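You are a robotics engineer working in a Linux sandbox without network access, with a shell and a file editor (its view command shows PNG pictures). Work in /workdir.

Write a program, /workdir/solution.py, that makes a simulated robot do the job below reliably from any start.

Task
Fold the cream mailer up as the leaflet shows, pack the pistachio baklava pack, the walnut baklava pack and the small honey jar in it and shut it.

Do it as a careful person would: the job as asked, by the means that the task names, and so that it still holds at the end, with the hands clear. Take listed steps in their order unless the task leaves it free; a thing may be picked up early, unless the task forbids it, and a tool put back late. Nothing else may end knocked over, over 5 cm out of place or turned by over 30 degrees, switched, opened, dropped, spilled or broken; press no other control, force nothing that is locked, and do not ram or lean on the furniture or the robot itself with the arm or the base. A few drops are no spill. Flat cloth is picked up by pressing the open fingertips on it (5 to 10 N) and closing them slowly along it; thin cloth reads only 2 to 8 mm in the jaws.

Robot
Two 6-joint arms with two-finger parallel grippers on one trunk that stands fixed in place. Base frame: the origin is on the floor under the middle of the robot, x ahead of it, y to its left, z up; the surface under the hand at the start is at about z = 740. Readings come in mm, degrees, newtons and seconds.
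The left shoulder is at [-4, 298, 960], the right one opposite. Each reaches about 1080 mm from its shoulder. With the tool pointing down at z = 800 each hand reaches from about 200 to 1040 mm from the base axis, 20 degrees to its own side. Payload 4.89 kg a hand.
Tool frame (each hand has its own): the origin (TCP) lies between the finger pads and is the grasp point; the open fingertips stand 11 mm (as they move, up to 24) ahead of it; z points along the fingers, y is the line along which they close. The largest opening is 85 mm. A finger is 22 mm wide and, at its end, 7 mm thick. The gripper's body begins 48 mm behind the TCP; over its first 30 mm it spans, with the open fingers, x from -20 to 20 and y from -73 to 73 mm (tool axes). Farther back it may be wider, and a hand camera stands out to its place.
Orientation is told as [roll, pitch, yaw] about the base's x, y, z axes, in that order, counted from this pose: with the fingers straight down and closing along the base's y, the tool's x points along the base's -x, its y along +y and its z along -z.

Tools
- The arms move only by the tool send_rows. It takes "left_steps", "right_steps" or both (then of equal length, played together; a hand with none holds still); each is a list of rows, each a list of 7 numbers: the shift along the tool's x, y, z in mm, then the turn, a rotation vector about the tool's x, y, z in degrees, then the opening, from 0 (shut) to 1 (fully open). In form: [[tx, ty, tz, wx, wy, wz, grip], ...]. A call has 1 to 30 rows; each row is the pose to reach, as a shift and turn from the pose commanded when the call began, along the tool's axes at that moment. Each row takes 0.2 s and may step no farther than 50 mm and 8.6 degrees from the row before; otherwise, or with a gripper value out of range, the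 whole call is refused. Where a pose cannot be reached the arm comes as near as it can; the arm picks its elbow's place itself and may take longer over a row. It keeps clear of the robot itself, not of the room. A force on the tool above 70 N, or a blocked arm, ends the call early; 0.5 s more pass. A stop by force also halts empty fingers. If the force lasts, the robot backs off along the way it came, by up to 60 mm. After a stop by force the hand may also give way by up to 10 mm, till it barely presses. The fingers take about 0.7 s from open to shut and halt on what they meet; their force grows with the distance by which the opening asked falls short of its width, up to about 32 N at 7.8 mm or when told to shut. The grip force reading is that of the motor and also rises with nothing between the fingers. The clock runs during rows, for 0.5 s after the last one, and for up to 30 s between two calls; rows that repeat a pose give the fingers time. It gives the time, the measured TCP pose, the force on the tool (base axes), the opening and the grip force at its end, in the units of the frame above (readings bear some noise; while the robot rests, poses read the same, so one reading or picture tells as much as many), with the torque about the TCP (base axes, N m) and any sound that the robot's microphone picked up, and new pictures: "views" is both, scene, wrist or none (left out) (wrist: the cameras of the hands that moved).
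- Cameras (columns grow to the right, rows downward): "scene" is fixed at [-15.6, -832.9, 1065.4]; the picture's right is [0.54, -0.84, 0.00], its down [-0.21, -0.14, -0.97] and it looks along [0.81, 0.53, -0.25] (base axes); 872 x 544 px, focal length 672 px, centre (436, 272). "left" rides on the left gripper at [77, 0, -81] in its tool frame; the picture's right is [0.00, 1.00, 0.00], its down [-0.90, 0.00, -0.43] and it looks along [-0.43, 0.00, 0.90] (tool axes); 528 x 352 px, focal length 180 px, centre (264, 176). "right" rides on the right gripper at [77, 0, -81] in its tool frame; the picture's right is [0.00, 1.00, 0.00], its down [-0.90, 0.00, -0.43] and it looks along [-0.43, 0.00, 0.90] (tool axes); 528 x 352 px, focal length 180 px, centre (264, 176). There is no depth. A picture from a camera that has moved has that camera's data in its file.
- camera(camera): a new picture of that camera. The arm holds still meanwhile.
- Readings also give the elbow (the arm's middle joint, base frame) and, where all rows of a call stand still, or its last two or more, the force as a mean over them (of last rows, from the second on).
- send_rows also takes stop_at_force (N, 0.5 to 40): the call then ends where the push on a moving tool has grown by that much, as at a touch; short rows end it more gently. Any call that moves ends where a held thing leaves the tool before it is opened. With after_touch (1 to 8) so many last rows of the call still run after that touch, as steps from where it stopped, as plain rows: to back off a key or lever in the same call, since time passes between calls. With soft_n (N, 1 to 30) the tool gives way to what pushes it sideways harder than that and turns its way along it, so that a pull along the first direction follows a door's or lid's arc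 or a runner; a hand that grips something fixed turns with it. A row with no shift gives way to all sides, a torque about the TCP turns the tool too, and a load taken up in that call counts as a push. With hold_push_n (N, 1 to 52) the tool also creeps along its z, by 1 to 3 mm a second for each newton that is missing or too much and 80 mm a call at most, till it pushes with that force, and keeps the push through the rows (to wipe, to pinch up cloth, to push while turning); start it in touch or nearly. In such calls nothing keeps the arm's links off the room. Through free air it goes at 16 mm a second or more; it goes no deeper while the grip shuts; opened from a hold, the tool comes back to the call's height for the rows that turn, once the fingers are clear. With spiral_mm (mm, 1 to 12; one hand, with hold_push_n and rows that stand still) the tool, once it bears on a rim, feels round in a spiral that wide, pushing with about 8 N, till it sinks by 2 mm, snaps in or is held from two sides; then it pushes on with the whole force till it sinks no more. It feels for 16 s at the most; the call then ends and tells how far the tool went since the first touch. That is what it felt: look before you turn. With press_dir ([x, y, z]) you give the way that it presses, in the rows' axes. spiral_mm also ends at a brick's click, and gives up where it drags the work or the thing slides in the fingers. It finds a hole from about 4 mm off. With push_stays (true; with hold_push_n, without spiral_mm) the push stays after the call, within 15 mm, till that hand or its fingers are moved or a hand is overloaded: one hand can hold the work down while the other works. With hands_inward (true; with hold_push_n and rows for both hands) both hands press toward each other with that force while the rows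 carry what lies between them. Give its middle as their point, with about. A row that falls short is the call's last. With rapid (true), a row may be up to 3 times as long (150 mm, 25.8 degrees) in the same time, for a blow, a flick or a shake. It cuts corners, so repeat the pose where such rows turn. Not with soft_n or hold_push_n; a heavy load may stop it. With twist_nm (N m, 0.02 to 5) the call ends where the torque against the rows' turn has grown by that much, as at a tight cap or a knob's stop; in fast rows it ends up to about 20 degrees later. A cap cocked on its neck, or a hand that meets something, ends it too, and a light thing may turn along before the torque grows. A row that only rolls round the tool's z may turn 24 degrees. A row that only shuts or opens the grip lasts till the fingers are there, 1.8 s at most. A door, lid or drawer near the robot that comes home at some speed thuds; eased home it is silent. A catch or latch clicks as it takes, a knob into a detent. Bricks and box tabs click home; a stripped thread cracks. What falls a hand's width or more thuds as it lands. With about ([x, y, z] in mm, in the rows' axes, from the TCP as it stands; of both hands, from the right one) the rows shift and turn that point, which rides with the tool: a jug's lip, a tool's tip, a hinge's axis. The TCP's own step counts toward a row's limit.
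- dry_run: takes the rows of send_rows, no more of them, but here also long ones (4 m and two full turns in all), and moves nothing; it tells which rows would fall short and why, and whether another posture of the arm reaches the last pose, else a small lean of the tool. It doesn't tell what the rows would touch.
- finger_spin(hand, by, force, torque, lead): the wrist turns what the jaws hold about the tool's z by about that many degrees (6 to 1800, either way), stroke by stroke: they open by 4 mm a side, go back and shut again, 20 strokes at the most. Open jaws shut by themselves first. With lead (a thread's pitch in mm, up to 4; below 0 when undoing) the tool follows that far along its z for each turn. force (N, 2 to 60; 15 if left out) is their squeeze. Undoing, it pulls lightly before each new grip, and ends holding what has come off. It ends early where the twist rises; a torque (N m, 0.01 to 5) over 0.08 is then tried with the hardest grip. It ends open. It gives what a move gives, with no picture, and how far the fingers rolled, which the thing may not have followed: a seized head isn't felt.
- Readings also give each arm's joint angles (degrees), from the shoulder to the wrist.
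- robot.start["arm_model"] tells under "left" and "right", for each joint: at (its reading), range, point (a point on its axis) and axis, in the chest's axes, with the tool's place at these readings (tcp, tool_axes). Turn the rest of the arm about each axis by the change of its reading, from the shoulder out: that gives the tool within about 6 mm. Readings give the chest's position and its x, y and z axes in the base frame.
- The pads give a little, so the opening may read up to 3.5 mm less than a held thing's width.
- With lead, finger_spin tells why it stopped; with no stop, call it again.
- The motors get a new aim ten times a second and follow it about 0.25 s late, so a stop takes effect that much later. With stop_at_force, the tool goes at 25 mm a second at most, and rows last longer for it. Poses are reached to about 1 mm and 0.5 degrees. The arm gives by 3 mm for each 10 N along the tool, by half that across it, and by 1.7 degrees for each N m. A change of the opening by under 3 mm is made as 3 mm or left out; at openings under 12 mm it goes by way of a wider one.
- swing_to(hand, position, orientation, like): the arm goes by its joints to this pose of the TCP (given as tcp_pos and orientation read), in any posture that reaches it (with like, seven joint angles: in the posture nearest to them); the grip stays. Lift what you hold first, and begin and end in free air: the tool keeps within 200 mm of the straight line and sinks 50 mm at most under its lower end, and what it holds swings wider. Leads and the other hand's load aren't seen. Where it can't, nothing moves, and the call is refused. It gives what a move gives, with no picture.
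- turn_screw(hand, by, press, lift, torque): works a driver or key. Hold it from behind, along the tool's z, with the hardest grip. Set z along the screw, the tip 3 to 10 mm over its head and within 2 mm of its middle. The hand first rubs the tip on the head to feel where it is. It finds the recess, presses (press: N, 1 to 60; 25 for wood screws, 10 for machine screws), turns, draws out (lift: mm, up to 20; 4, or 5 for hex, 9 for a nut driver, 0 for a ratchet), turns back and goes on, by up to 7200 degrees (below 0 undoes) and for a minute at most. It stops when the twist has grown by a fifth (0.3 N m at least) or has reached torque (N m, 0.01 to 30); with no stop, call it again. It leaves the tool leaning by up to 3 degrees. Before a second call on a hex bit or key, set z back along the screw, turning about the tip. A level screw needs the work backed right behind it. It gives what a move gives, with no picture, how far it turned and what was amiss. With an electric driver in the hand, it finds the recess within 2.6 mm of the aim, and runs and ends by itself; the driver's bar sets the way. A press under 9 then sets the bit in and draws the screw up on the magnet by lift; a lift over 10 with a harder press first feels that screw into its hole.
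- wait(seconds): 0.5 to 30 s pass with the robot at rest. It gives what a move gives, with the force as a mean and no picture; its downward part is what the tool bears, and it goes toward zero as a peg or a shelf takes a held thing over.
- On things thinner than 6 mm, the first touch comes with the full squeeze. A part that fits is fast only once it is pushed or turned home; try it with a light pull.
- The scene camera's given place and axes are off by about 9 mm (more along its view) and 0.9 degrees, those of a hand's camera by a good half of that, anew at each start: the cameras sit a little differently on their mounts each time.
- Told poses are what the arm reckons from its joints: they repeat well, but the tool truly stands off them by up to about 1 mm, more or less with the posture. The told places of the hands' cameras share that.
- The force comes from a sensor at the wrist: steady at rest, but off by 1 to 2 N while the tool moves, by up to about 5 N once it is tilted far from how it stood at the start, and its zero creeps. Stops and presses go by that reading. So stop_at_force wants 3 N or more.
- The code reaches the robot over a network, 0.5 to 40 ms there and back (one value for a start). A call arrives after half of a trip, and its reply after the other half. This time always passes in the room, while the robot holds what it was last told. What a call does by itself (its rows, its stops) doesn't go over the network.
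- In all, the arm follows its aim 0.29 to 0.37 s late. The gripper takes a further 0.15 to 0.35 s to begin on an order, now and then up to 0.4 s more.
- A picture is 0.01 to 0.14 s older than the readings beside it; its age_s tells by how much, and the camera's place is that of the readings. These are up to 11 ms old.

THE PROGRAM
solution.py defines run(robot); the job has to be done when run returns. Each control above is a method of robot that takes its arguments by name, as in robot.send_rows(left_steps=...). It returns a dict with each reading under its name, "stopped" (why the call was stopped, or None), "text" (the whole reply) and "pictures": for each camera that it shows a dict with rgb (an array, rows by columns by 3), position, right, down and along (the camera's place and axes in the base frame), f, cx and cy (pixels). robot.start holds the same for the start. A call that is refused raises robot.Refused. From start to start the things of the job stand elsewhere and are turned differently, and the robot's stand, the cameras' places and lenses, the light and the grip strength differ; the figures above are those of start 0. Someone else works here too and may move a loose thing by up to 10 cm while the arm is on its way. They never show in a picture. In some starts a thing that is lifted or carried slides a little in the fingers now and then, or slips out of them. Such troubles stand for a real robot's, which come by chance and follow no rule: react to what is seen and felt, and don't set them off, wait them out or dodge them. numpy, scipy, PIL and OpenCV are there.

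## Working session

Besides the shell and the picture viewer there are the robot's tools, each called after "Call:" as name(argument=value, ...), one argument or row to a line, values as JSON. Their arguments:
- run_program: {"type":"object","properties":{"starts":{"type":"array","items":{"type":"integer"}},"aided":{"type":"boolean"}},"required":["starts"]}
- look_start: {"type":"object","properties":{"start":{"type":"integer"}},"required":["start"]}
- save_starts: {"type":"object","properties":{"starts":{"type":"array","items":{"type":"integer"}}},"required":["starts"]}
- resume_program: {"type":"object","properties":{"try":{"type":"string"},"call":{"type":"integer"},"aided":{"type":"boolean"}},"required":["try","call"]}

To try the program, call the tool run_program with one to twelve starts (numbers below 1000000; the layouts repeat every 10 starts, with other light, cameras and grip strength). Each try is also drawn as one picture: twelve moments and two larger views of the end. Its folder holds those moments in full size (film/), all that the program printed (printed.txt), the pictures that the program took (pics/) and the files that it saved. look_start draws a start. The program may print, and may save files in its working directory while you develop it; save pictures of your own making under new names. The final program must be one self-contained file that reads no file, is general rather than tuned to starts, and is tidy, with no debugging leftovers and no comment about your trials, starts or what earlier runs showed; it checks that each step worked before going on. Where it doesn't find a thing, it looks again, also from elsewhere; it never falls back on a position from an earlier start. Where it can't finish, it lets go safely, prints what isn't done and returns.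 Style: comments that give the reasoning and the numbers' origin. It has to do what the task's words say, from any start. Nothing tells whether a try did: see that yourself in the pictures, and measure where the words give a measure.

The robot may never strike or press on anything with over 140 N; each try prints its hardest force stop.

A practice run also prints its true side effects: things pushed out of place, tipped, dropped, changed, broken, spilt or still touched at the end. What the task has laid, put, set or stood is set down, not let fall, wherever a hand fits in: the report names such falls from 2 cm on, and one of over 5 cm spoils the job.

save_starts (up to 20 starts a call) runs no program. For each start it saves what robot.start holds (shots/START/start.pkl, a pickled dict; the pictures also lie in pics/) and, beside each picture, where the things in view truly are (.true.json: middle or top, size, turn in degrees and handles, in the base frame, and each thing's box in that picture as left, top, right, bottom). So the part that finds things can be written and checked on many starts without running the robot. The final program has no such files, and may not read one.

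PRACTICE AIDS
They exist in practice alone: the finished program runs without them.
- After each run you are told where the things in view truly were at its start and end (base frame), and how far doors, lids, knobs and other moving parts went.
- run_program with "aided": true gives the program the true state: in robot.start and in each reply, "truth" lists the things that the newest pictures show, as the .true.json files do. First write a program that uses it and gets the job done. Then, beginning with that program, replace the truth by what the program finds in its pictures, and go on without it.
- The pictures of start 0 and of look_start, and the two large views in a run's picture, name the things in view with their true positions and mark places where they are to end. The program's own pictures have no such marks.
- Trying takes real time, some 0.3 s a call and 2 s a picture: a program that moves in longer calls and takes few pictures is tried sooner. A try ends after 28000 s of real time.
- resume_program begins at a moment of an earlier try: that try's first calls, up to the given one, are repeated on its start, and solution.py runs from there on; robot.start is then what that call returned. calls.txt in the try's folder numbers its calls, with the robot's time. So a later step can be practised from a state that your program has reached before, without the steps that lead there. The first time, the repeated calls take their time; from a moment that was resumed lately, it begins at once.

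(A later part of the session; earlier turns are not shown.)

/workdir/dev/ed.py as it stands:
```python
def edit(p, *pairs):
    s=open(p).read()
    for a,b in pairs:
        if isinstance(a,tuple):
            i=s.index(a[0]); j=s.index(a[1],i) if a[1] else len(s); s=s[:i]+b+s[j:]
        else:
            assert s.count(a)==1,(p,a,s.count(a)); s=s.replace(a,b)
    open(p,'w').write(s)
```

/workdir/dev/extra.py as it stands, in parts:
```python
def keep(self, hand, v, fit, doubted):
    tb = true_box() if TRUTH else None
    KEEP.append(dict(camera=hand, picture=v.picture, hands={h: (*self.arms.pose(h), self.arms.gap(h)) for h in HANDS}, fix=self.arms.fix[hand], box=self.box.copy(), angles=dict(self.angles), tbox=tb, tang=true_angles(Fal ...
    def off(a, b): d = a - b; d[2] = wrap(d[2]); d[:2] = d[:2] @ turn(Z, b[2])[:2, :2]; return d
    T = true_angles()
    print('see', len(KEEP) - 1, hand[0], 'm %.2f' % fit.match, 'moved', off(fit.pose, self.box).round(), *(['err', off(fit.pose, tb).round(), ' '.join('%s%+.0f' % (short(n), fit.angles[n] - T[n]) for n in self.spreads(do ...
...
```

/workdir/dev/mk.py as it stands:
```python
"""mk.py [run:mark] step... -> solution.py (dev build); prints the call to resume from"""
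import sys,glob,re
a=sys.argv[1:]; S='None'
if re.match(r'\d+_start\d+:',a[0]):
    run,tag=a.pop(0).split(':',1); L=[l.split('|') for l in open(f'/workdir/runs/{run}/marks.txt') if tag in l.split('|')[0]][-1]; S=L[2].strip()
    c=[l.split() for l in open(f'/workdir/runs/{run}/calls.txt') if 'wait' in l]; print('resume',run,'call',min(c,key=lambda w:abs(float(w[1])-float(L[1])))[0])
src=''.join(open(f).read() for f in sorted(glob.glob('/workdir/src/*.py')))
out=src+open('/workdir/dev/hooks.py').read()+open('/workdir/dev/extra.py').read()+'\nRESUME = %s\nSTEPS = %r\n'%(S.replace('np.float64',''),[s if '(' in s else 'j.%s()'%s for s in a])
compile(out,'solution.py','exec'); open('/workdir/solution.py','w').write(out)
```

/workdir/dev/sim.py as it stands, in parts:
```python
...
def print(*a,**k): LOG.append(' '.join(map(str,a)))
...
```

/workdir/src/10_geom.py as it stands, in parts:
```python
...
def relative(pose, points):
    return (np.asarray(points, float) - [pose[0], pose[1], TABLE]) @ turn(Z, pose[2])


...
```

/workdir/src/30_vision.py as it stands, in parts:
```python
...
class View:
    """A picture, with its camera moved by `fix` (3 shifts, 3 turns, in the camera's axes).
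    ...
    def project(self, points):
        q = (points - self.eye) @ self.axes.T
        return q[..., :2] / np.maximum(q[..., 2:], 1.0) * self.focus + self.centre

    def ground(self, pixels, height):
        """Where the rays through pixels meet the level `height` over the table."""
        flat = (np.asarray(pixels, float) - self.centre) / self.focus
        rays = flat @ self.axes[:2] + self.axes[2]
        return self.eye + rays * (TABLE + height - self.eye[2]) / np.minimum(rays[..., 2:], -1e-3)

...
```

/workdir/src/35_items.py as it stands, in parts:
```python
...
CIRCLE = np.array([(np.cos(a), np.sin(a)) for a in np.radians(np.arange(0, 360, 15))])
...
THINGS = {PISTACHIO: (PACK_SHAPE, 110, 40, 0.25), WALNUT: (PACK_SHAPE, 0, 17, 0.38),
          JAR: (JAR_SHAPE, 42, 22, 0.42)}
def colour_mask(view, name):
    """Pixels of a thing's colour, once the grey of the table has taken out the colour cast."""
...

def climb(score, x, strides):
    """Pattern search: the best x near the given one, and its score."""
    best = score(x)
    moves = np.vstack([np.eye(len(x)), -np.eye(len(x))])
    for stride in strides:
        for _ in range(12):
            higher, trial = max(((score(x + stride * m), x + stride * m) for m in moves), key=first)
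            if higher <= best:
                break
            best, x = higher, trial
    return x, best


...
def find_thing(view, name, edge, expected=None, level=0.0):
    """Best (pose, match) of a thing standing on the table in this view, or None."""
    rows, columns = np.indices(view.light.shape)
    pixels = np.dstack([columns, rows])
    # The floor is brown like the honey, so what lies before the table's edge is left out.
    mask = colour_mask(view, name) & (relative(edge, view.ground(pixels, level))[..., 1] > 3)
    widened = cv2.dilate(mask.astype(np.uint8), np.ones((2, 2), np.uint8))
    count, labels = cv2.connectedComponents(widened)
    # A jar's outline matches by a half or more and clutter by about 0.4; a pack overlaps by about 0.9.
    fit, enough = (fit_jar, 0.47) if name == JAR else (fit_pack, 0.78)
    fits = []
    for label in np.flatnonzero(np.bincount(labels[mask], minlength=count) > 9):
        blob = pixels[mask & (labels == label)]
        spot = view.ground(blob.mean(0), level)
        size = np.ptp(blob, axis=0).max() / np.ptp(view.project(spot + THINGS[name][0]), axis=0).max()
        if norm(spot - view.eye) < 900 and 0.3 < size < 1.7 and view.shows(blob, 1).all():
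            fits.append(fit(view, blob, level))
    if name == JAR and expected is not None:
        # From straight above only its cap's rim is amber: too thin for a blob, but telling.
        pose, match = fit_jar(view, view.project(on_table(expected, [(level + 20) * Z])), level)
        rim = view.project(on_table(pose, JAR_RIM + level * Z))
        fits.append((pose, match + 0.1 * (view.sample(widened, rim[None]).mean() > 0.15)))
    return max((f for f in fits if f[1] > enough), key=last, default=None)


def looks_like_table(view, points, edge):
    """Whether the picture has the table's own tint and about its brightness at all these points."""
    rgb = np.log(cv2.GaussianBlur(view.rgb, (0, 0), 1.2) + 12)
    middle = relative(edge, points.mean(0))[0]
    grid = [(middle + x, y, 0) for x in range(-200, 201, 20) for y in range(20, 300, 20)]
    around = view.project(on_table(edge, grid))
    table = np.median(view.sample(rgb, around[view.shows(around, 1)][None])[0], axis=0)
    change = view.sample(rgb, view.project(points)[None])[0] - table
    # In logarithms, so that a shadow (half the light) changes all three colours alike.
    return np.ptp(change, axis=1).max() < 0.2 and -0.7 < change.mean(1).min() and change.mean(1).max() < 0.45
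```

View /workdir/runs/089_start59/film.png

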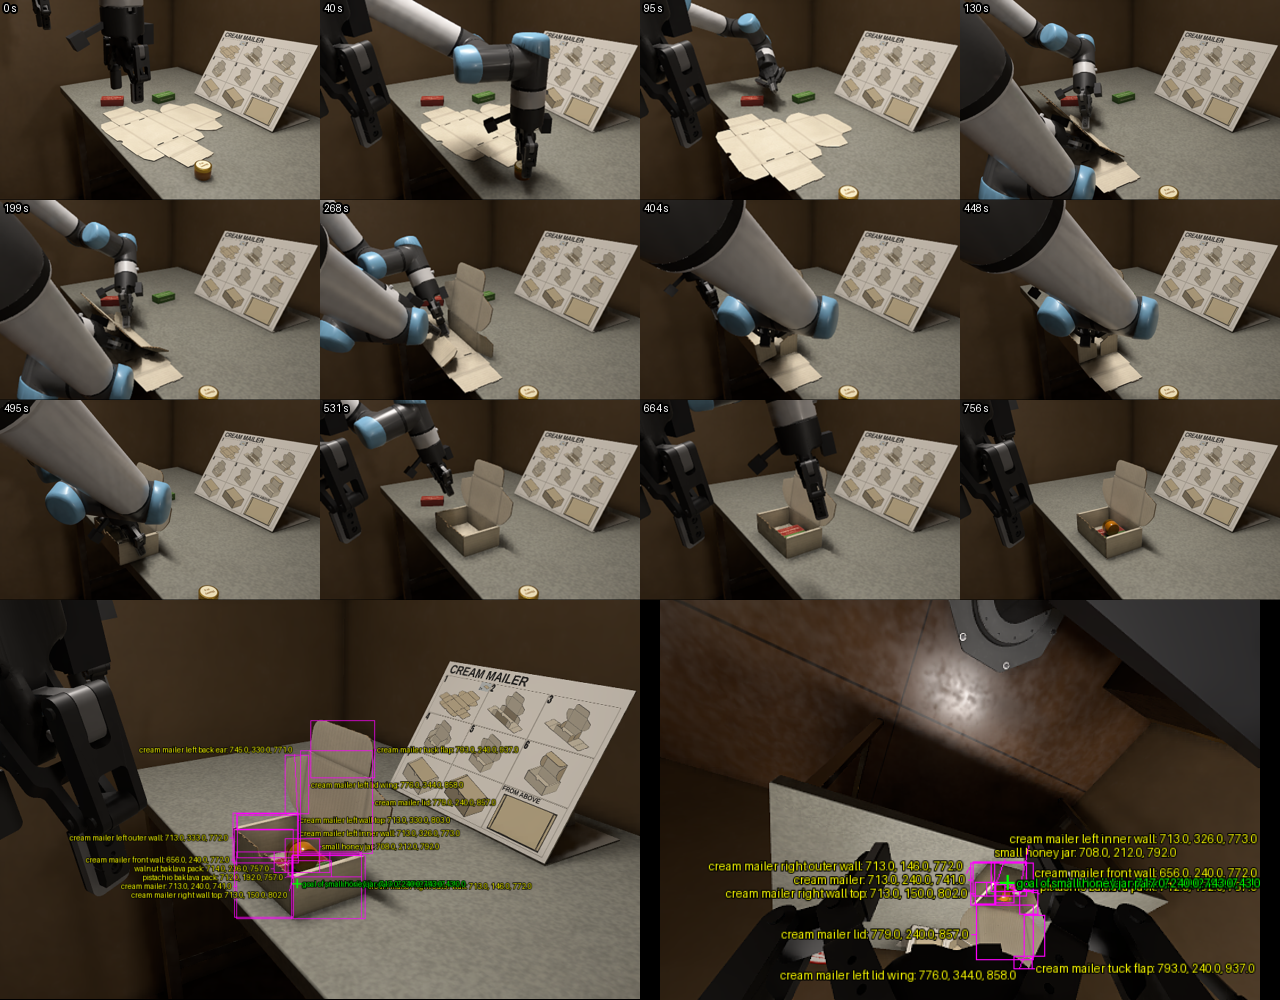

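```bash
cd /workdir && for s in 55 57; do grep -B4 -A9 'lost ' runs/089_start$s/log.txt | grep -v '^see\|ready' | cut -c1-170; echo; done; awk '$2>645 && $2<690' runs/089_start59/calls.txt | tr '\n' ';'; sed -n 1,30p runs/089_start59/log.txt | grep -v ready | cut -c1-150; grep -A3 '^held L' runs/089_start59/log.txt | cut -c1-170
```

```text
  pick walnut baklava pack right 63.566690880099515 [ 0.3 -0.2 -0.9]
  seen (array([ 439.9, -668.5,  147.9]), np.float64(0.9390684662977559)) [0.5 0.3 0. ]
  gap 43.9 28.0
   ! stopped in row 6 (right hand): the held thing left the tool; the commanded pose is now the measured one
  lost walnut baklava pack
  down [-185.9 -226.9   57.2] [-0.8 -0.8 -0.3]
  inside 23 waln None true [ 350.1 -147.4   14. ]
  inside 25 waln None true [ 350.1 -147.4   14. ]
  pick walnut baklava pack right -4.871750319722823 [ 0.5 -0.3 -0.8]
  draw walnut baklava pack right [-34.6 -20.    0. ] 33.8 8.15387025967578
  pick walnut baklava pack right 50.219204591501914 [ 0.3 -0.2 -0.9]
  seen (array([ 445.2, -630.5,  144.8]), np.float64(0.930530830231429)) [-0.5  0.1 -0.7]

  pick walnut baklava pack left 66.34951214723968 [ 0.2 -0.  -1. ]
  seen (array([902.9, 619.6, 168.8]), np.float64(0.9396929135507657)) [ 2.9  0.1 -2.2]
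  gap 44.0 31.1
   ! stopped in row 5 (left hand): the held thing left the tool; the commanded pose is now the measured one
  lost walnut baklava pack
  down [126.9 331.4  36.9] [0.  0.7 0.7]
  inside 20 waln ('0.86', array([-384.9,  160.3])) true [-389.  159.   14.]
  inside 22 waln ('0.88', array([-386.1,  157.5])) true [-389.  159.   14.]
  pick walnut baklava pack left 69.50129516810124 [ 0.  0. -1.]
  seen (array([873.7, 581.3,  -5.6]), np.float64(0.9316523582846571)) [-1.2  0.6 -1.1]
  gap 44.4 34.9
  held 23 off (tool) [ 1.8 -0.4 -0.1] tilt 0

265 645.1 s wait;266 646.6 s send_rows;267 649.3 s send_rows;268 649.4 s camera;269 650.8 s send_rows;270 653.3 s send_rows;271 655.2 s send_rows;272 657.1 s send_rows;273 659.0 s send_rows;274 660.4 s send_rows;275 662.1 s send_rows;276 662.1 s camera;277 663.6 s send_rows;278 665.6 s send_rows;279 665.6 s camera;280 667.0 s send_rows;281 669.5 s send_rows;282 671.6 s send_rows;283 673.5 s send_rows;284 679.1 s send_rows;285 680.8 s send_rows;286 682.9 s send_rows;287 684.2 s send_rows;288 687.4 s send_rows;289 687.4 s camera;== j.survey() 25.7
place (np.float64(44.13003271417756), array([641.9, 250.8, -90.2]), -1)
place (66.75, array([711.4, 250.5, -90.2]), -1)
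== j.choose_places() 27.6
  to [680.7 -69.4 -38.3] [320.  40.   0.]
  pick small honey jar left 69.80479273042778 [ 0.  0. -1.]
  seen (array([734.4,   9.8,   0. ]), np.float64(0.7210825986258933)) [ 2.8 -1.2  0. ]
  gap 41.5 20.7
  held 0 off (tool) [-0.4  0.6  0.5] tilt 0
   ! stopped in row 6 (left hand): the force on the tool changed by as much as was asked; the commanded pose now lies on the row's line, as far along 
  down [ 0.9 -0.2  0.4] [0.1 0.  1. ]
edge [ -82.7 -124.4]
  slide [-122.8  -35.6   -7.9] left [-25.4  -3.6 -11.4] agreed 0.17 [ 4.8  0.8 10.4] [-1.5  0.7  0.2]
  slide [-30.5  -4.3 -11.4] left [-8.  -0.6 -4.9] agreed 0.17 [ 2.7  3.7 11.8] [-1.1  1.   0.5]
  slide [-9.6 -0.8 -4.9] left [-3.1  0.3 -2. ] agreed 0.15 [ 2.8  3.6 10.6] [-0.6  0.6 -0.1]
  slide [-3.7  0.4 -2. ] left [-1.9  0.3 -0.9] agreed 0.17 [ 3.5  4.2 12.3] [-1.1  1.2 -0.1]
  slide [-2.2  0.4 -0.9] left [-1.5 -0.3 -0.9] agreed 0.17 [ 3.6  3.2 10.7] [-0.7  0.7 -0.4]
held L -1.4 1.9 1.4 R 6.8 2.5 27.4 | [  0. -11.  -2.] 9 back=19 lid=6 wL=22
  peak L -1.0 6.2 19.0 R 4.5 -0.1 26.6 | [ -1. -14.   0.]  beR=-12 beL=-12 back=141 lid=-13 wL=9
   ! stopped in row 5 (right hand): the held thing left the tool; the commanded pose is now the measured one
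see 1 l m 0.63 moved [  0. -17.   0.] err [ 0. -1. -0.] lid-6 beR-16 | beR=-1 back=81 lid=-0
--
held L -0.8 1.7 0.9 R 5.3 1.9 27.9 | [0. 1. 1.]  
  peak L -4.5 3.8 16.9 R 6.1 1.7 27.3 | [-1.  0.  1.]  beR=-42 beL=-42 back=150 lid=-23
   ! stopped in row 5 (right hand): the held thing left the tool; the commanded pose is now the measured one
see 3 l m 0.67 moved [ 2. -4. -0.] err [ 0. -1.  0.]  | beR=-21 back=87 lid=-9
```

```bash
cd /workdir && cat >> dev/extra.py <<'EOF'
def deeper(j, by):
    global holding
    old = holding
    def holding(name, pose, tilt, level=0.0): return old(name, pose, tilt, level - by)
EOF
python3 dev/mk.py '089_start57:j.pack(PISTACHIO)' 'deeper(j,8)' 'j.put_in(WALNUT)'
```

```text
resume 089_start57 call 194
```

Call:
resume_program(
  try="089_start57",
  call=194,
  aided=true,
)

```text
start 57: the program ran to its end; ended at 515 s after 20 calls; force stops 0; side effects: walnut baklava pack was let fall 3 cm into its place; picture: runs/090_start57/film.png
truly, at the start (base frame, mm): cream mailer middle [787.0, 249.0, 741.0], turned -83.0 degrees; pistachio baklava pack middle [735.0, 582.0, 754.0], turned -75.0 degrees; cream mailer inside top [791.0, 250.0, 743.0], turned -83.0 degrees; walnut baklava pack middle [901.0, 619.0, 754.0], turned -10.0 degrees; small honey jar middle [741.0, -57.0, 756.0], turned -45.0 degrees; cream mailer right front ear middle [717.0, 124.0, 741.0], turned to -0.0 degrees (shut 90.0, open 0.0); cream mailer right inner wall middle [811.0, 60.0, 741.0], turned to 0.0 degrees (shut 90.0, open 0.0); cream mailer right wall top middle [807.0, 93.0, 741.0], turned to 0.0 degrees (shut 90.0, open 0.0); cream mailer right outer wall middle [803.0, 126.0, 741.0], turned to -0.0 degrees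 (shut 90.0, open 0.0); cream mailer left front ear middle [688.0, 352.0, 741.0], turned to -0.0 degrees (shut 90.0, open 0.0); cream mailer left inner wall middle [763.0, 439.0, 741.0], turned to 0.0 degrees (shut 90.0, open 0.0); cream mailer front wall middle [701.0, 238.0, 741.0], turned to 0.0 degrees (shut 90.0, open 0.0); cream mailer left wall top middle [767.0, 406.0, 741.0], turned to 0.0 degrees (shut 90.0, open 0.0); cream mailer right back ear middle [887.0, 146.0, 741.0], turned to 0.0 degrees (shut 90.0, open 0.0); cream mailer left outer wall middle [772.0, 372.0, 741.0], turned to -0.0 degrees (shut 90.0, open 0.0)
truly, at the end (base frame, mm): cream mailer middle [713.0, 191.0, 741.0], turned -90.0 degrees; pistachio baklava pack middle [714.0, 147.0, 757.0], turned -180.0 degrees; walnut baklava pack middle [859.0, 599.0, 754.0], turned -11.0 degrees; small honey jar middle [741.0, -57.0, 756.0], turned -45.0 degrees; cream mailer left lid wing middle [777.0, 295.0, 858.0], turned to 8.0 degrees (shut 90.0, open 0.0); cream mailer left wall top middle [713.0, 281.0, 803.0], turned to 90.0 degrees (shut 90.0, open 0.0); cream mailer left outer wall middle [713.0, 284.0, 772.0], turned to 89.5 degrees (shut 90.0, open 0.0); cream mailer left inner wall middle [713.0, 277.0, 773.0], turned to 89.4 degrees (shut 90.0, open 0.0); cream mailer tuck flap middle [796.0, 191.0, 937.0], turned to 0.0 degrees (shut 90.0, open 0.0); cream mailer lid middle [781.0, 191.0, 856.0], turned to -10.2 degrees (shut 90.0, open 0.0); cream mailer back wall middle [770.0, 191.0, 772.0], turned to 89.4 degrees (shut 90.0, open 0.0); cream mailer front wall middle [656.0, 190.0, 772.0], turned to 89.4 degrees (shut 90.0, open 0.0)
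truly, parts that move: cream mailer right front ear turns from 90 (shut) to 0 (open) degrees: -0 at the start, -31.5 to 162.6 on the way, 89.5 at the end; cream mailer right inner wall turns from 90 (shut) to 0 (open) degrees: 0 at the start, 0 to 108.1 on the way, 86.3 at the end; cream mailer right wall top turns from 90 (shut) to 0 (open) degrees: 0 at the start, 0 to 98.9 on the way, 93 at the end; cream mailer right outer wall turns from 90 (shut) to 0 (open) degrees: -0 at the start, -0 to 90.4 on the way, 89.6 at the end; cream mailer left front ear turns from 90 (shut) to 0 (open) degrees: -0 at the start, -31.5 to 162 on the way, 89.5 at the end; cream mailer left inner wall turns from 90 (shut) to 0 (open) degrees: 0 at the start, 0 to 107.2 on the way, 89.4 at the end; cream mailer front wall turns from 90 (shut) to 0 (open) degrees: 0 at the start, 0 to 147.8 on the way, 89.4 at the end; cream mailer left wall top turns from 90 (shut) to 0 (open) degrees: 0 at the start, -0.1 to 98.6 on the way, 90 at the end
```

```bash
cd /workdir && cat runs/090_start57/log.txt | cut -c1-200
```

```text
== deeper(j,8) 480.1
  pick walnut baklava pack left 66.34953509386796 [ 0.2 -0.  -1. ]
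  seen (array([902.7, 619.7, 168.4]), np.float64(0.9375969763278297)) [ 2.7  0.2 -2.6]
  gap 44.4 31.7
   ! stopped in row 5 (left hand): the held thing left the tool; the commanded pose is now the measured one
  lost walnut baklava pack
  down [ 98.1 371.1  37. ] [0.4 0.8 0.1]
see 0 l m 0.56 moved [-0. -0.  0.] err [0. 1. 0.]  | lid=-10 wL=8 tL=90 front=89 iL=89 feL=90 tR=93 oL=90 back=89
  inside 1 waln ('0.86', array([-403.3,  148.4])) true [-408.  146.   14.]
see 2 l m 0.54 moved [-0.  0. -0.] err [-0.  1.  0.]  | beL=90
  inside 3 waln ('0.86', array([-403.1,  145.8])) true [-408.  146.   14.]
== j.put_in(WALNUT) 513.8
```

```bash
cd /workdir
sed -n 1,75p src/30_vision.py; sed -n 1,62p src/37_folded.py; cat dev/load.py
cat > /tmp/t2.py <<'EOF'
exec(open('/workdir/dev/load.py').read())
from PIL import Image
tiles=[]
for run in ('088_start54','089_start59'):
    K=[k for k in pickle.load(open(f'/workdir/runs/{run}/keep.pkl','rb')) if 'inside' in k][-2:]
    for k in K:
        v=View(k['camera'],k['picture'],k['hands'],k['fix']); c=v.project(np.array(k['things'][k['inside']]['centre'],float)).astype(int)
        m=colour_mask(v,k['inside']); s=np.s_[c[1]-40:c[1]+40,c[0]-40:c[0]+40]
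        tiles.append(np.vstack([cv2.resize(np.asarray(k['picture']['rgb'])[s],None,fx=4,fy=4,interpolation=cv2.INTER_NEAREST),cv2.resize(np.dstack([m[s]*255]*3).astype(np.uint8),None,fx=4,fy=4,interpolation=cv2.INTER_NEAREST)]))
Image.fromarray(np.hstack(tiles)).save('/workdir/view/t.png')
EOF
python3 /tmp/t2.py
```

```text
# ---------------------------------------------------------------- pictures

class View:
    """A picture, with its camera moved by `fix` (3 shifts, 3 turns, in the camera's axes).

    `hands` holds each hand's (TCP, axes, opening), so that what they hide is known.
    """

    def __init__(self, camera, picture, hands, fix=np.zeros(6)):
        self.picture = dict(picture)
        if camera in hands:     # tied to the TCP reading, so that eye and hand share their error
            self.picture['position'] = hands[camera][0] + hands[camera][1] @ CAMERA_MOUNT
        self.rgb = np.asarray(picture['rgb'], np.float32)
        self.light = cv2.GaussianBlur(self.rgb[..., 0], (0, 0), 0.6)   # cream is brightest in red
        self.fields = {}        # line fields, by their blur
        self.focus = picture['f']
        self.centre = np.array([picture['cx'], picture['cy']]) - 0.5
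        self.correct(fix)
        hidden = np.zeros(self.light.shape, np.uint8)
        for hand, (tcp, R, gap) in hands.items():
            for middle, axes, half in gripper_parts(gap):
                corners = tcp + (middle + (BOX_CORNERS * half) @ axes.T) @ R.T
                if ((corners - self.eye) @ self.axes[2]).min() > 5:
                    pixels = self.project(corners).clip(-9999, 9999).astype(np.int32)
                    cv2.fillConvexPoly(hidden, cv2.convexHull(pixels), 1)
        hidden[[0, -1]] = hidden[:, [0, -1]] = 1
        self.room = cv2.distanceTransform(1 - hidden, cv2.DIST_L2, 3)

    def correct(self, fix):
        told = np.array([self.picture[k] for k in ('right', 'down', 'along')], float)
        self.eye = np.asarray(self.picture['position'], float) + fix[:3] @ told
        self.axes = cv2.Rodrigues(np.radians(fix[3:]))[0].T @ told

    def project(self, points):
        q = (points - self.eye) @ self.axes.T
        return q[..., :2] / np.maximum(q[..., 2:], 1.0) * self.focus + self.centre

    def ground(self, pixels, height):
        """Where the rays through pixels meet the level `height` over the table."""
        flat = (np.asarray(pixels, float) - self.centre) / self.focus
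        rays = flat @ self.axes[:2] + self.axes[2]
        return self.eye + rays * (TABLE + height - self.eye[2]) / np.minimum(rays[..., 2:], -1e-3)

    def shows(self, pixels, margin=7):
        """Which pixels lie `margin` inside the picture and as far from any hand."""
        rows, columns = self.room.shape
        at = np.round(np.clip(pixels, 0, [columns - 1, rows - 1])).astype(int)
        return self.room[at[..., 1], at[..., 0]] > margin

    def sample(self, image, pixels):
        at = np.clip(pixels, -9, 9999).astype(np.float32)
        return cv2.remap(image, at, None, cv2.INTER_LINEAR, borderMode=cv2.BORDER_REPLICATE)

    def line_field(self, blur):
        """Per pixel the doubled direction of the colour's slope, of length 0 (even) to 1 (sharp line)."""
        if blur not in self.fields:
            light = cv2.GaussianBlur(self.rgb, (0, 0), 0.8)
            bright = cv2.blur(cv2.dilate(light, np.ones((7, 7), np.uint8)), (3, 3)) + 20
            down, right = np.gradient(light, axis=(0, 1)) / bright
            slope = np.sqrt((right ** 2 + down ** 2).mean(2)) + 1e-6
            field = np.dstack([(right ** 2 - down ** 2).mean(2), (2 * right * down).mean(2)])
            field *= ((self.room > 2) / (slope * (slope + 0.03)))[..., None]      # 3 % a pixel counts half
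            self.fields[blur] = cv2.GaussianBlur(field.astype(np.float32), (0, 0), blur)
        return self.fields[blur]

    def response(self, pixels, across, blur):
        """How well there is a line with the normal `across` at each pixel (rows by columns of them)."""
        field, x, y = self.sample(self.line_field(blur), pixels), across[..., 0], across[..., 1]
        return field[..., 0] * (x ** 2 - y ** 2) + field[..., 1] * 2 * x * y

    def edges(self, points, normals, reach):
        """For rim points, the steepest drop of light within `reach` pixels along the normal.



# ---------------------------------------------------------------- seeing the folded mailer
# Its faces are lit too differently to be told by colour, so the panels' outlines are matched
# to lines in the picture, whichever side of a line is the brighter.

NAMES = list(PANELS)
Fit = namedtuple('Fit', 'pose angles evidence match')


def card_lines(spacing=5):
    """Points along all outlines: flat place, outward normal, panel, and the panel that is
    hinged there (-1 on a cut edge)."""
    rows = []
    for i, name in enumerate(NAMES):
        points, normals = along_outline(PANELS[name][3], spacing)
        hinged = np.full(len(points), -1)
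        for j, (parent, crease, axis, corners) in enumerate(PANELS.values()):
            if parent is not None and (j == i or parent == name):
                on_line = abs((points - crease[:2]) @ np.cross(axis, Z)[:2]) < 0.1
                hinged[on_line & (depth_in(corners, points) > -0.1)] = j
        kept = np.hypot(points[:, 0], points[:, 1] + LID_Y) > 14        # not at the thumb notch
        rows.append(np.c_[points, np.full(len(points), CARD / 2), normals, np.zeros(len(points)),
                          np.full(len(points), i), hinged][kept])
    rows = np.vstack(rows)
    return rows[:, :3], rows[:, 3:6], rows[:, 6].astype(int), rows[:, 7].astype(int)


LINE_POINTS, LINE_NORMALS, LINE_PANEL, LINE_HINGE = card_lines()
BY_CHANCE = 0.22    # mean response of an outline laid on clutter; the right one has twice that


class Outline:
    """Those lines of the mailer that a view shows at a pose and fold angles, on some panels or all."""

    def __init__(self, view, pose, angles, panels=NAMES):
        self.view = view
        self.chosen = np.isin(LINE_PANEL, [NAMES.index(name) for name in panels])
        bends = np.array([abs(angles.get(name, 0)) for name in NAMES])
        self.chosen &= (LINE_HINGE < 0) | (bends[LINE_HINGE] > 30)      # a flat crease hardly shows
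        self.lift = 0
        points, tangents, faces = self.folded(angles)
        eye = relative(pose, view.eye)
        free = view.shows(view.project(on_table(pose, points)), 3)
        for name, (R, t) in list(placed(angles).items())[1:]:
            a, b = (eye - t) @ R, (points - t) @ R
            share = (a[2] - CARD / 2) / (a[2] - b[:, 2] + 1e-9)
            free &= (share < 0) | (share > 0.993) | (depth_in(PANELS[name][3], a + (b - a) * share[:, None]) < -1)
        # Of the card's two faces, a crease shows on the near one and a cut edge on the outermost.
        sight = points - eye
        near = -np.sign((sight * faces).sum(1))
        outermost = near * np.sign((sight * np.cross(tangents, faces)).sum(1))
        self.lift = (CARD / 2 * np.where(LINE_HINGE[self.chosen] < 0, outermost, near))[free, None]
        self.chosen[self.chosen] = free
        self.count = free.sum()

    def folded(self, angles):
        """The lines' points, their directions and their panels' normals, in the box frame."""
        frames = placed(angles)
        R, t = (np.array([frames[name][k] for name in NAMES])[LINE_PANEL[self.chosen]] for k in (0, 1))
        points, tangents = (np.einsum('nij,nj->ni', R, v[self.chosen])
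                            for v in (LINE_POINTS, np.cross(Z, LINE_NORMALS)))
import glob,pickle,json,sys,time
exec(''.join(open(f).read() for f in sorted(glob.glob('/workdir/src/*.py'))))
np.set_printoptions(precision=1,suppress=True,linewidth=170)
def shot(s):
    th={}
    for f in glob.glob(f'/workdir/shots/{s}/pics/*.true.json'):
        for t in json.load(open(f))['things']: th[t['name']]=t
    return pickle.load(open(f'/workdir/shots/{s}/start.pkl','rb')),th
def tp(t): return np.array([*t['centre'][:2],t['yaw']])
def dp(a,b): d=np.array(a,float)-b; d[2]=wrap(d[2]); return d
def hands_of(st): return {h:(np.array(st[h+'_tcp_pos']),Rotation.from_euler('xyz',st[h+'_orientation'],degrees=True).as_matrix()@TOOL_DOWN,st[h+'_finger_gap']) for h in HANDS}
from PIL import Image
def run_state(run): return eval(open(f'/workdir/runs/{run}/marks.txt').readlines()[-1].split('|')[2])
def run_view(f,fix=None,gap=85):
    d=json.load(open(f.replace('.png','.json'))); cam=f.split('_')[-1][:-4]
    d=d.get('camera',d) if not 'position' in d else d
    pic={k:np.array(d[k],float) for k in ('position','right','down','along')}; pic.update({k:d[k] for k in ('f','cx','cy')}); pic['rgb']=np.array(Image.open(f).convert('RGB'))
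    hands={}
    if cam!='scene':
        a=np.radians(25.6); x=-np.cos(a)*pic['down']-np.sin(a)*pic['along']; R=axes_from(-np.sin(a)*pic['down']+np.cos(a)*pic['along'],x); hands[cam]=(pic['position']-R@CAMERA_MOUNT,R,gap)
    return View(cam,pic,hands,np.zeros(6) if fix is None else np.array(fix[cam]))
```

View /workdir/view/t.png

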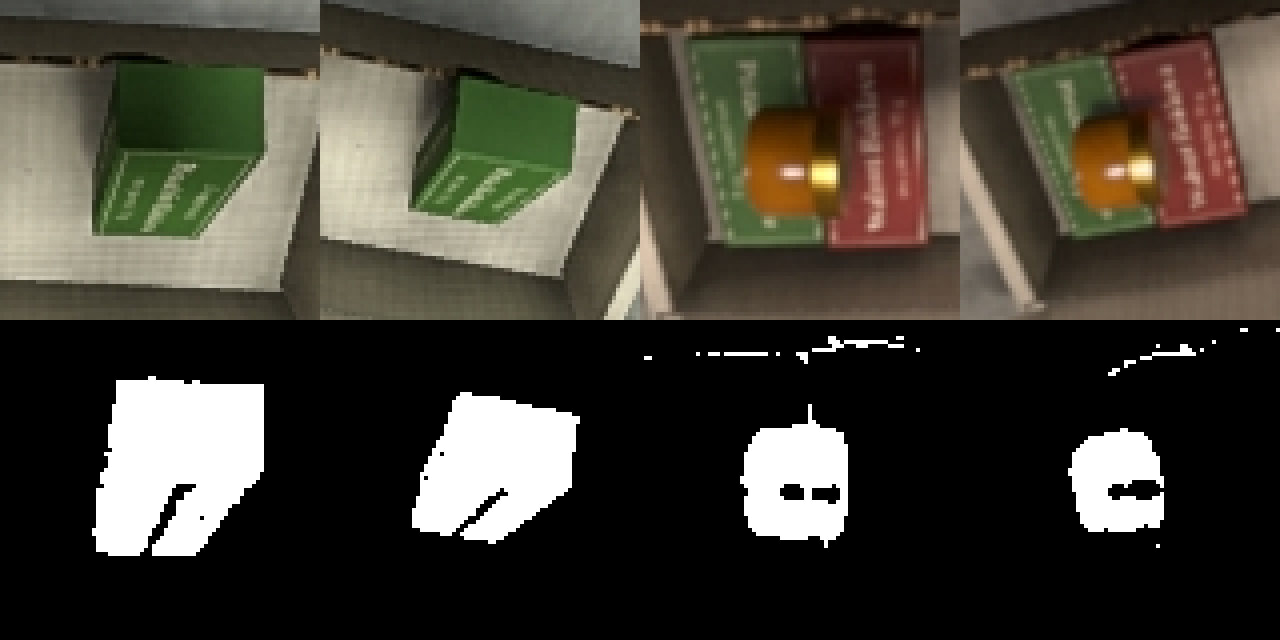

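```bash
cd /workdir && python3 - <<'EOF'
exec(open('dev/ed.py').read())
edit('src/35_items.py',("def looks_like_table(view, points, edge):",'''def centred(name):
    shape = THINGS[name][0]
    return shape - shape.mean(0)


def fit_tumbled(views, name, edge):
    """(middle, axes) of a thing however it lies, from its outline in several views, or None."""
    seen = []
    for view in views:
        mask = cv2.morphologyEx(on_table_mask(view, name, edge).astype(np.uint8), cv2.MORPH_OPEN, np.ones((2, 2)))
        labels = cv2.connectedComponents(cv2.morphologyEx(mask, cv2.MORPH_CLOSE, np.ones((4, 4))))[1]
        if np.bincount(labels.ravel())[1:].max(initial=0) > 60:
            seen.append((view, np.argwhere(labels == 1 + np.bincount(labels.ravel())[1:].argmax())[:, ::-1]))
    if len(seen) < 2:
        return None

    def misfit(x):      # of the outline's tangents, in pixels; a wall may hide some of it, but adds nothing
        points = x[:3] + centred(name) @ cv2.Rodrigues(x[3:])[0].T
        beyond = np.concatenate([(view.project(points) @ CIRCLE.T).max(0) - (blob @ CIRCLE.T).max(0)
                                 for view, blob in seen])
        return np.where(beyond > 0, np.arctan(beyond), beyond)

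    middle = seen[0][0].ground(seen[0][1].mean(0), 35)
    starts = Rotation.from_euler('xyz', list(product((5, 50, 95, 140), (-35, 0, 35), (0, 45, 90, 135))), degrees=True)
    fit = min((least_squares(misfit, np.r_[middle, start], x_scale=[30, 30, 30, 1, 1, 1], max_nfev=25)
               for start in starts.as_rotvec()), key=lambda fit: fit.cost)
    middle, axes = fit.x[:3], cv2.Rodrigues(fit.x[3:])[0]
    # The outline leaves open which end is the top: the paler one, with the lettering or the cap.
    topward = 0
    for view, blob in seen:
        _, second, brightest = np.sort(view.rgb[blob[:, 1], blob[:, 0]] + 1).T
        topward += second / brightest @ (blob - blob.mean(0)) @ np.diff(view.project(middle + [0 * Z, axes[:, 2]]), axis=0)[0]
    print('  tumbled', len(seen), np.sqrt(np.mean(fit.fun ** 2)), middle, axes[:, 2], axes[:, 0], topward)      # dev
    if (axes[2, 2] if abs(axes[2, 2]) > 0.75 else topward) < 0:
        axes = axes * [1, -1, -1]
    return (middle, axes) if np.mean(fit.fun ** 2) < 0.8 else None


def looks_like_table(view, points, edge):'''),
('''    rows, columns = np.indices(view.light.shape)
    pixels = np.dstack([columns, rows])
    # The floor is brown like the honey, so what lies before the table's edge is left out.
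    mask = colour_mask(view, name) & (relative(edge, view.ground(pixels, level))[..., 1] > 3)
''','''    mask = on_table_mask(view, name, edge, level)
'''),("blob = pixels[mask & (labels == label)]","blob = np.argwhere(mask & (labels == label))[:, ::-1]"),
("def climb(score",'''def on_table_mask(view, name, edge, level=0.0):
    """The floor is brown like the honey, so what lies before the table's edge is left out."""
    pixels = np.dstack(np.indices(view.light.shape)[::-1])
    return colour_mask(view, name) & (relative(edge, view.ground(pixels, level))[..., 1] > 3)


def climb(score'''))
EOF
cat > /tmp/t3.py <<'EOF'
exec(open('/workdir/dev/load.py').read())
np.set_printoptions(precision=2)
for run in ('088_start54','089_start59'):
    K=[k for k in pickle.load(open(f'/workdir/runs/{run}/keep.pkl','rb')) if 'inside' in k][-2:]
    V=[View(k['camera'],k['picture'],k['hands'],k['fix']) for k in K]; k=K[0]; t=time.time()
    r=fit_tumbled(V,k['inside'],k['edge']); print(r is not None,k['things'][k['inside']],time.time()-t)
EOF
python3 /tmp/t3.py
```

```text
  tumbled 2 0.397876802924797 [ 685.97 -305.03  778.49] [ 0.71 -0.19  0.68] [ 0.67 -0.14 -0.73] 1016.6929932029295
True {'name': 'pistachio baklava pack', 'centre': [681.0, -309.0, 785.0], 'size': [88.0, 44.0, 28.0], 'yaw': -14.0, 'tilt': 47, 'foot_top_z': [743.0, 826.0]} 1.0649187564849854
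  tumbled 2 1.3217210246217392 [ 624.72  196.49 1027.37] [0.56 0.64 0.53] [-0.82  0.32  0.48] 22643.717490627845
False {'name': 'small honey jar', 'centre': [708.0, 212.0, 792.0], 'size': [42.0, 42.0, 33.0], 'yaw': 177.0, 'tilt': 89, 'foot_top_z': [767.0, 817.0]} 2.97477650642395
```

```bash
cd /workdir; ls; wc -l src/*.py; cat src/35_items.py
```

```text
dev
geo0.py
pics
runs
shots
solution.py
src
start0
view
   218 src/10_geom.py
    75 src/20_card.py
    24 src/25_push.py
   211 src/30_vision.py
   160 src/35_items.py
   139 src/37_folded.py
   157 src/40_arms.py
   206 src/45_moves.py
   319 src/50_scene.py
   165 src/55_carry.py
   564 src/60_job.py
    23 src/70_run.py
  2261 total


# ---------------------------------------------------------------- the things to pack

def prism(outline, height):
    return np.array([(x, y, z) for x, y in outline for z in (0, height)], float)


# Sizes as measured in pictures from the hand cameras.
CIRCLE = np.array([(np.cos(a), np.sin(a)) for a in np.radians(np.arange(0, 360, 15))])
PACK_SHAPE = prism([(44, 22), (-44, 22), (-44, -22), (44, -22)], 28)
JAR_SHAPE = prism(21 * CIRCLE, 33)
JAR_LABEL, JAR_RIM = (prism(radius * CIRCLE, 33)[1::2] for radius in (18, 20))
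PISTACHIO, WALNUT, JAR = 'pistachio baklava pack', 'walnut baklava pack', 'small honey jar'
# name: (shape, hue, hue tolerance, least saturation): green, red and amber
THINGS = {PISTACHIO: (PACK_SHAPE, 110, 40, 0.25), WALNUT: (PACK_SHAPE, 0, 17, 0.38),
          JAR: (JAR_SHAPE, 42, 22, 0.42)}


def colour_mask(view, name):
    """Pixels of a thing's colour, once the grey of the table has taken out the colour cast."""
    rgb = cv2.GaussianBlur(view.rgb, (0, 0), 0.6)
    top = rgb.max(2)
    pale = (rgb.min(2) > 0.72 * top) & (top > 50) & (top < 235)
    if pale.any():
        grey = np.median(rgb[pale], axis=0)
        rgb = rgb * (grey.mean() / grey)
    hue, saturation, value = cv2.split(cv2.cvtColor(rgb, cv2.COLOR_RGB2HSV))
    _, own_hue, tolerance, least = THINGS[name]
    return (abs(wrap(hue - own_hue)) < tolerance) & (saturation > least) & (saturation * value > 8)


def on_table_mask(view, name, edge, level=0.0):
    """The floor is brown like the honey, so what lies before the table's edge is left out."""
    pixels = np.dstack(np.indices(view.light.shape)[::-1])
    return colour_mask(view, name) & (relative(edge, view.ground(pixels, level))[..., 1] > 3)


def climb(score, x, strides):
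    """Pattern search: the best x near the given one, and its score."""
    best = score(x)
    moves = np.vstack([np.eye(len(x)), -np.eye(len(x))])
    for stride in strides:
        for _ in range(12):
            higher, trial = max(((score(x + stride * m), x + stride * m) for m in moves), key=first)
            if higher <= best:
                break
            best, x = higher, trial
    return x, best


def fit_pack(view, blob, level):
    """Pose at which a pack standing at `level` best covers a blob of its colour, and the overlap."""
    zoom = 4                                # drawn finer than the pixels, for a smooth overlap
    corner = blob.min(0) - 40
    size = (blob.max(0) - corner + 41)[::-1]

    def drawn(pixels):
        fine = np.round((pixels - corner + 0.5) * zoom - 0.5).clip(-9999, 9999).astype(np.int32)
        return cv2.fillConvexPoly(np.zeros(size * zoom, np.uint8), cv2.convexHull(fine), 1)

    def overlap(pose):
        model = drawn(view.project(on_table(pose, PACK_SHAPE + level * Z)))
        return np.count_nonzero(model & seen) / np.count_nonzero(model | seen)

    seen = drawn(np.vstack([blob + 0.25, blob - 0.25]))     # the hull covers the lettering too
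    middle = view.ground(blob.mean(0), level + 15)[:2]
    start = max((np.r_[middle, yaw] for yaw in range(0, 180, 15)), key=overlap)
    return climb(overlap, start, (6, 3, 1.5, 0.7, 0.3))


def fit_jar(view, blob, level):
    """Pose at which the jar's outline and its label's rim best lie on lines near an amber blob.

    Lines serve better than shades, as the white label may be dark in the hand's shadow.
    """
    near_side = view.ground(blob.mean(0), level + 20)        # a slanting view shows no other
    pose = np.r_[(near_side + 15 * unit(near_side - view.eye))[:2], 0]
    for reach, blur in ((24, 1.0), (3, 0.5)):
        rings = [view.project(on_table(pose, shape + level * Z)) for shape in (JAR_SHAPE, JAR_LABEL)]
        lines = [along_outline(convex(ring), 1) for ring in rings]
        pixels, across = (np.vstack(part) for part in zip(*lines))
        shifts = np.array([(x, y, 0) for x, y in product(np.linspace(-reach, reach, 25), repeat=2)])
        top = on_table(pose, (level + 30) * Z)
        moved = view.project(top + shifts) - view.project(top)
        match = view.response(pixels + moved[:, None], across, blur).mean(1)
        pose = pose + shifts[match.argmax()]
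    return pose, match.max()


def find_thing(view, name, edge, expected=None, level=0.0):
    """Best (pose, match) of a thing standing on the table in this view, or None."""
    mask = on_table_mask(view, name, edge, level)
    widened = cv2.dilate(mask.astype(np.uint8), np.ones((2, 2), np.uint8))
    count, labels = cv2.connectedComponents(widened)
    # A jar's outline matches by a half or more and clutter by about 0.4; a pack overlaps by about 0.9.
    fit, enough = (fit_jar, 0.47) if name == JAR else (fit_pack, 0.78)
    fits = []
    for label in np.flatnonzero(np.bincount(labels[mask], minlength=count) > 9):
        blob = np.argwhere(mask & (labels == label))[:, ::-1]
        spot = view.ground(blob.mean(0), level)
        size = np.ptp(blob, axis=0).max() / np.ptp(view.project(spot + THINGS[name][0]), axis=0).max()
        if norm(spot - view.eye) < 900 and 0.3 < size < 1.7 and view.shows(blob, 1).all():
            fits.append(fit(view, blob, level))
    if name == JAR and expected is not None:
        # From straight above only its cap's rim is amber: too thin for a blob, but telling.
        pose, match = fit_jar(view, view.project(on_table(expected, [(level + 20) * Z])), level)
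        rim = view.project(on_table(pose, JAR_RIM + level * Z))
        fits.append((pose, match + 0.1 * (view.sample(widened, rim[None]).mean() > 0.15)))
    return max((f for f in fits if f[1] > enough), key=last, default=None)


def centred(name):
    shape = THINGS[name][0]
    return shape - shape.mean(0)


def fit_tumbled(views, name, edge):
    """(middle, axes) of a thing however it lies, from its outline in several views, or None."""
    seen = []
    for view in views:
        mask = cv2.morphologyEx(on_table_mask(view, name, edge).astype(np.uint8), cv2.MORPH_OPEN, np.ones((2, 2)))
        labels = cv2.connectedComponents(cv2.morphologyEx(mask, cv2.MORPH_CLOSE, np.ones((4, 4))))[1]
        if np.bincount(labels.ravel())[1:].max(initial=0) > 60:
            seen.append((view, np.argwhere(labels == 1 + np.bincount(labels.ravel())[1:].argmax())[:, ::-1]))
    if len(seen) < 2:
        return None

    def misfit(x):      # of the outline's tangents, in pixels; a wall may hide some of it, but adds nothing
        points = x[:3] + centred(name) @ cv2.Rodrigues(x[3:])[0].T
        beyond = np.concatenate([(view.project(points) @ CIRCLE.T).max(0) - (blob @ CIRCLE.T).max(0)
                                 for view, blob in seen])
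        return np.where(beyond > 0, np.arctan(beyond), beyond)

    middle = seen[0][0].ground(seen[0][1].mean(0), 35)
    starts = Rotation.from_euler('xyz', list(product((5, 50, 95, 140), (-35, 0, 35), (0, 45, 90, 135))), degrees=True)
    fit = min((least_squares(misfit, np.r_[middle, start], x_scale=[30, 30, 30, 1, 1, 1], max_nfev=25)
               for start in starts.as_rotvec()), key=lambda fit: fit.cost)
    middle, axes = fit.x[:3], cv2.Rodrigues(fit.x[3:])[0]
    # The outline leaves open which end is the top: the paler one, with the lettering or the cap.
    topward = 0
    for view, blob in seen:
        _, second, brightest = np.sort(view.rgb[blob[:, 1], blob[:, 0]] + 1).T
        topward += second / brightest @ (blob - blob.mean(0)) @ np.diff(view.project(middle + [0 * Z, axes[:, 2]]), axis=0)[0]
    print('  tumbled', len(seen), np.sqrt(np.mean(fit.fun ** 2)), middle, axes[:, 2], axes[:, 0], topward)      # dev
    if (axes[2, 2] if abs(axes[2, 2]) > 0.75 else topward) < 0:
        axes = axes * [1, -1, -1]
    return (middle, axes) if np.mean(fit.fun ** 2) < 0.8 else None


def looks_like_table(view, points, edge):
    """Whether the picture has the table's own tint and about its brightness at all these points."""
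    rgb = np.log(cv2.GaussianBlur(view.rgb, (0, 0), 1.2) + 12)
    middle = relative(edge, points.mean(0))[0]
    grid = [(middle + x, y, 0) for x in range(-200, 201, 20) for y in range(20, 300, 20)]
    around = view.project(on_table(edge, grid))
    table = np.median(view.sample(rgb, around[view.shows(around, 1)][None])[0], axis=0)
    change = view.sample(rgb, view.project(points)[None])[0] - table
    # In logarithms, so that a shadow (half the light) changes all three colours alike.
    return np.ptp(change, axis=1).max() < 0.2 and -0.7 < change.mean(1).min() and change.mean(1).max() < 0.45
```

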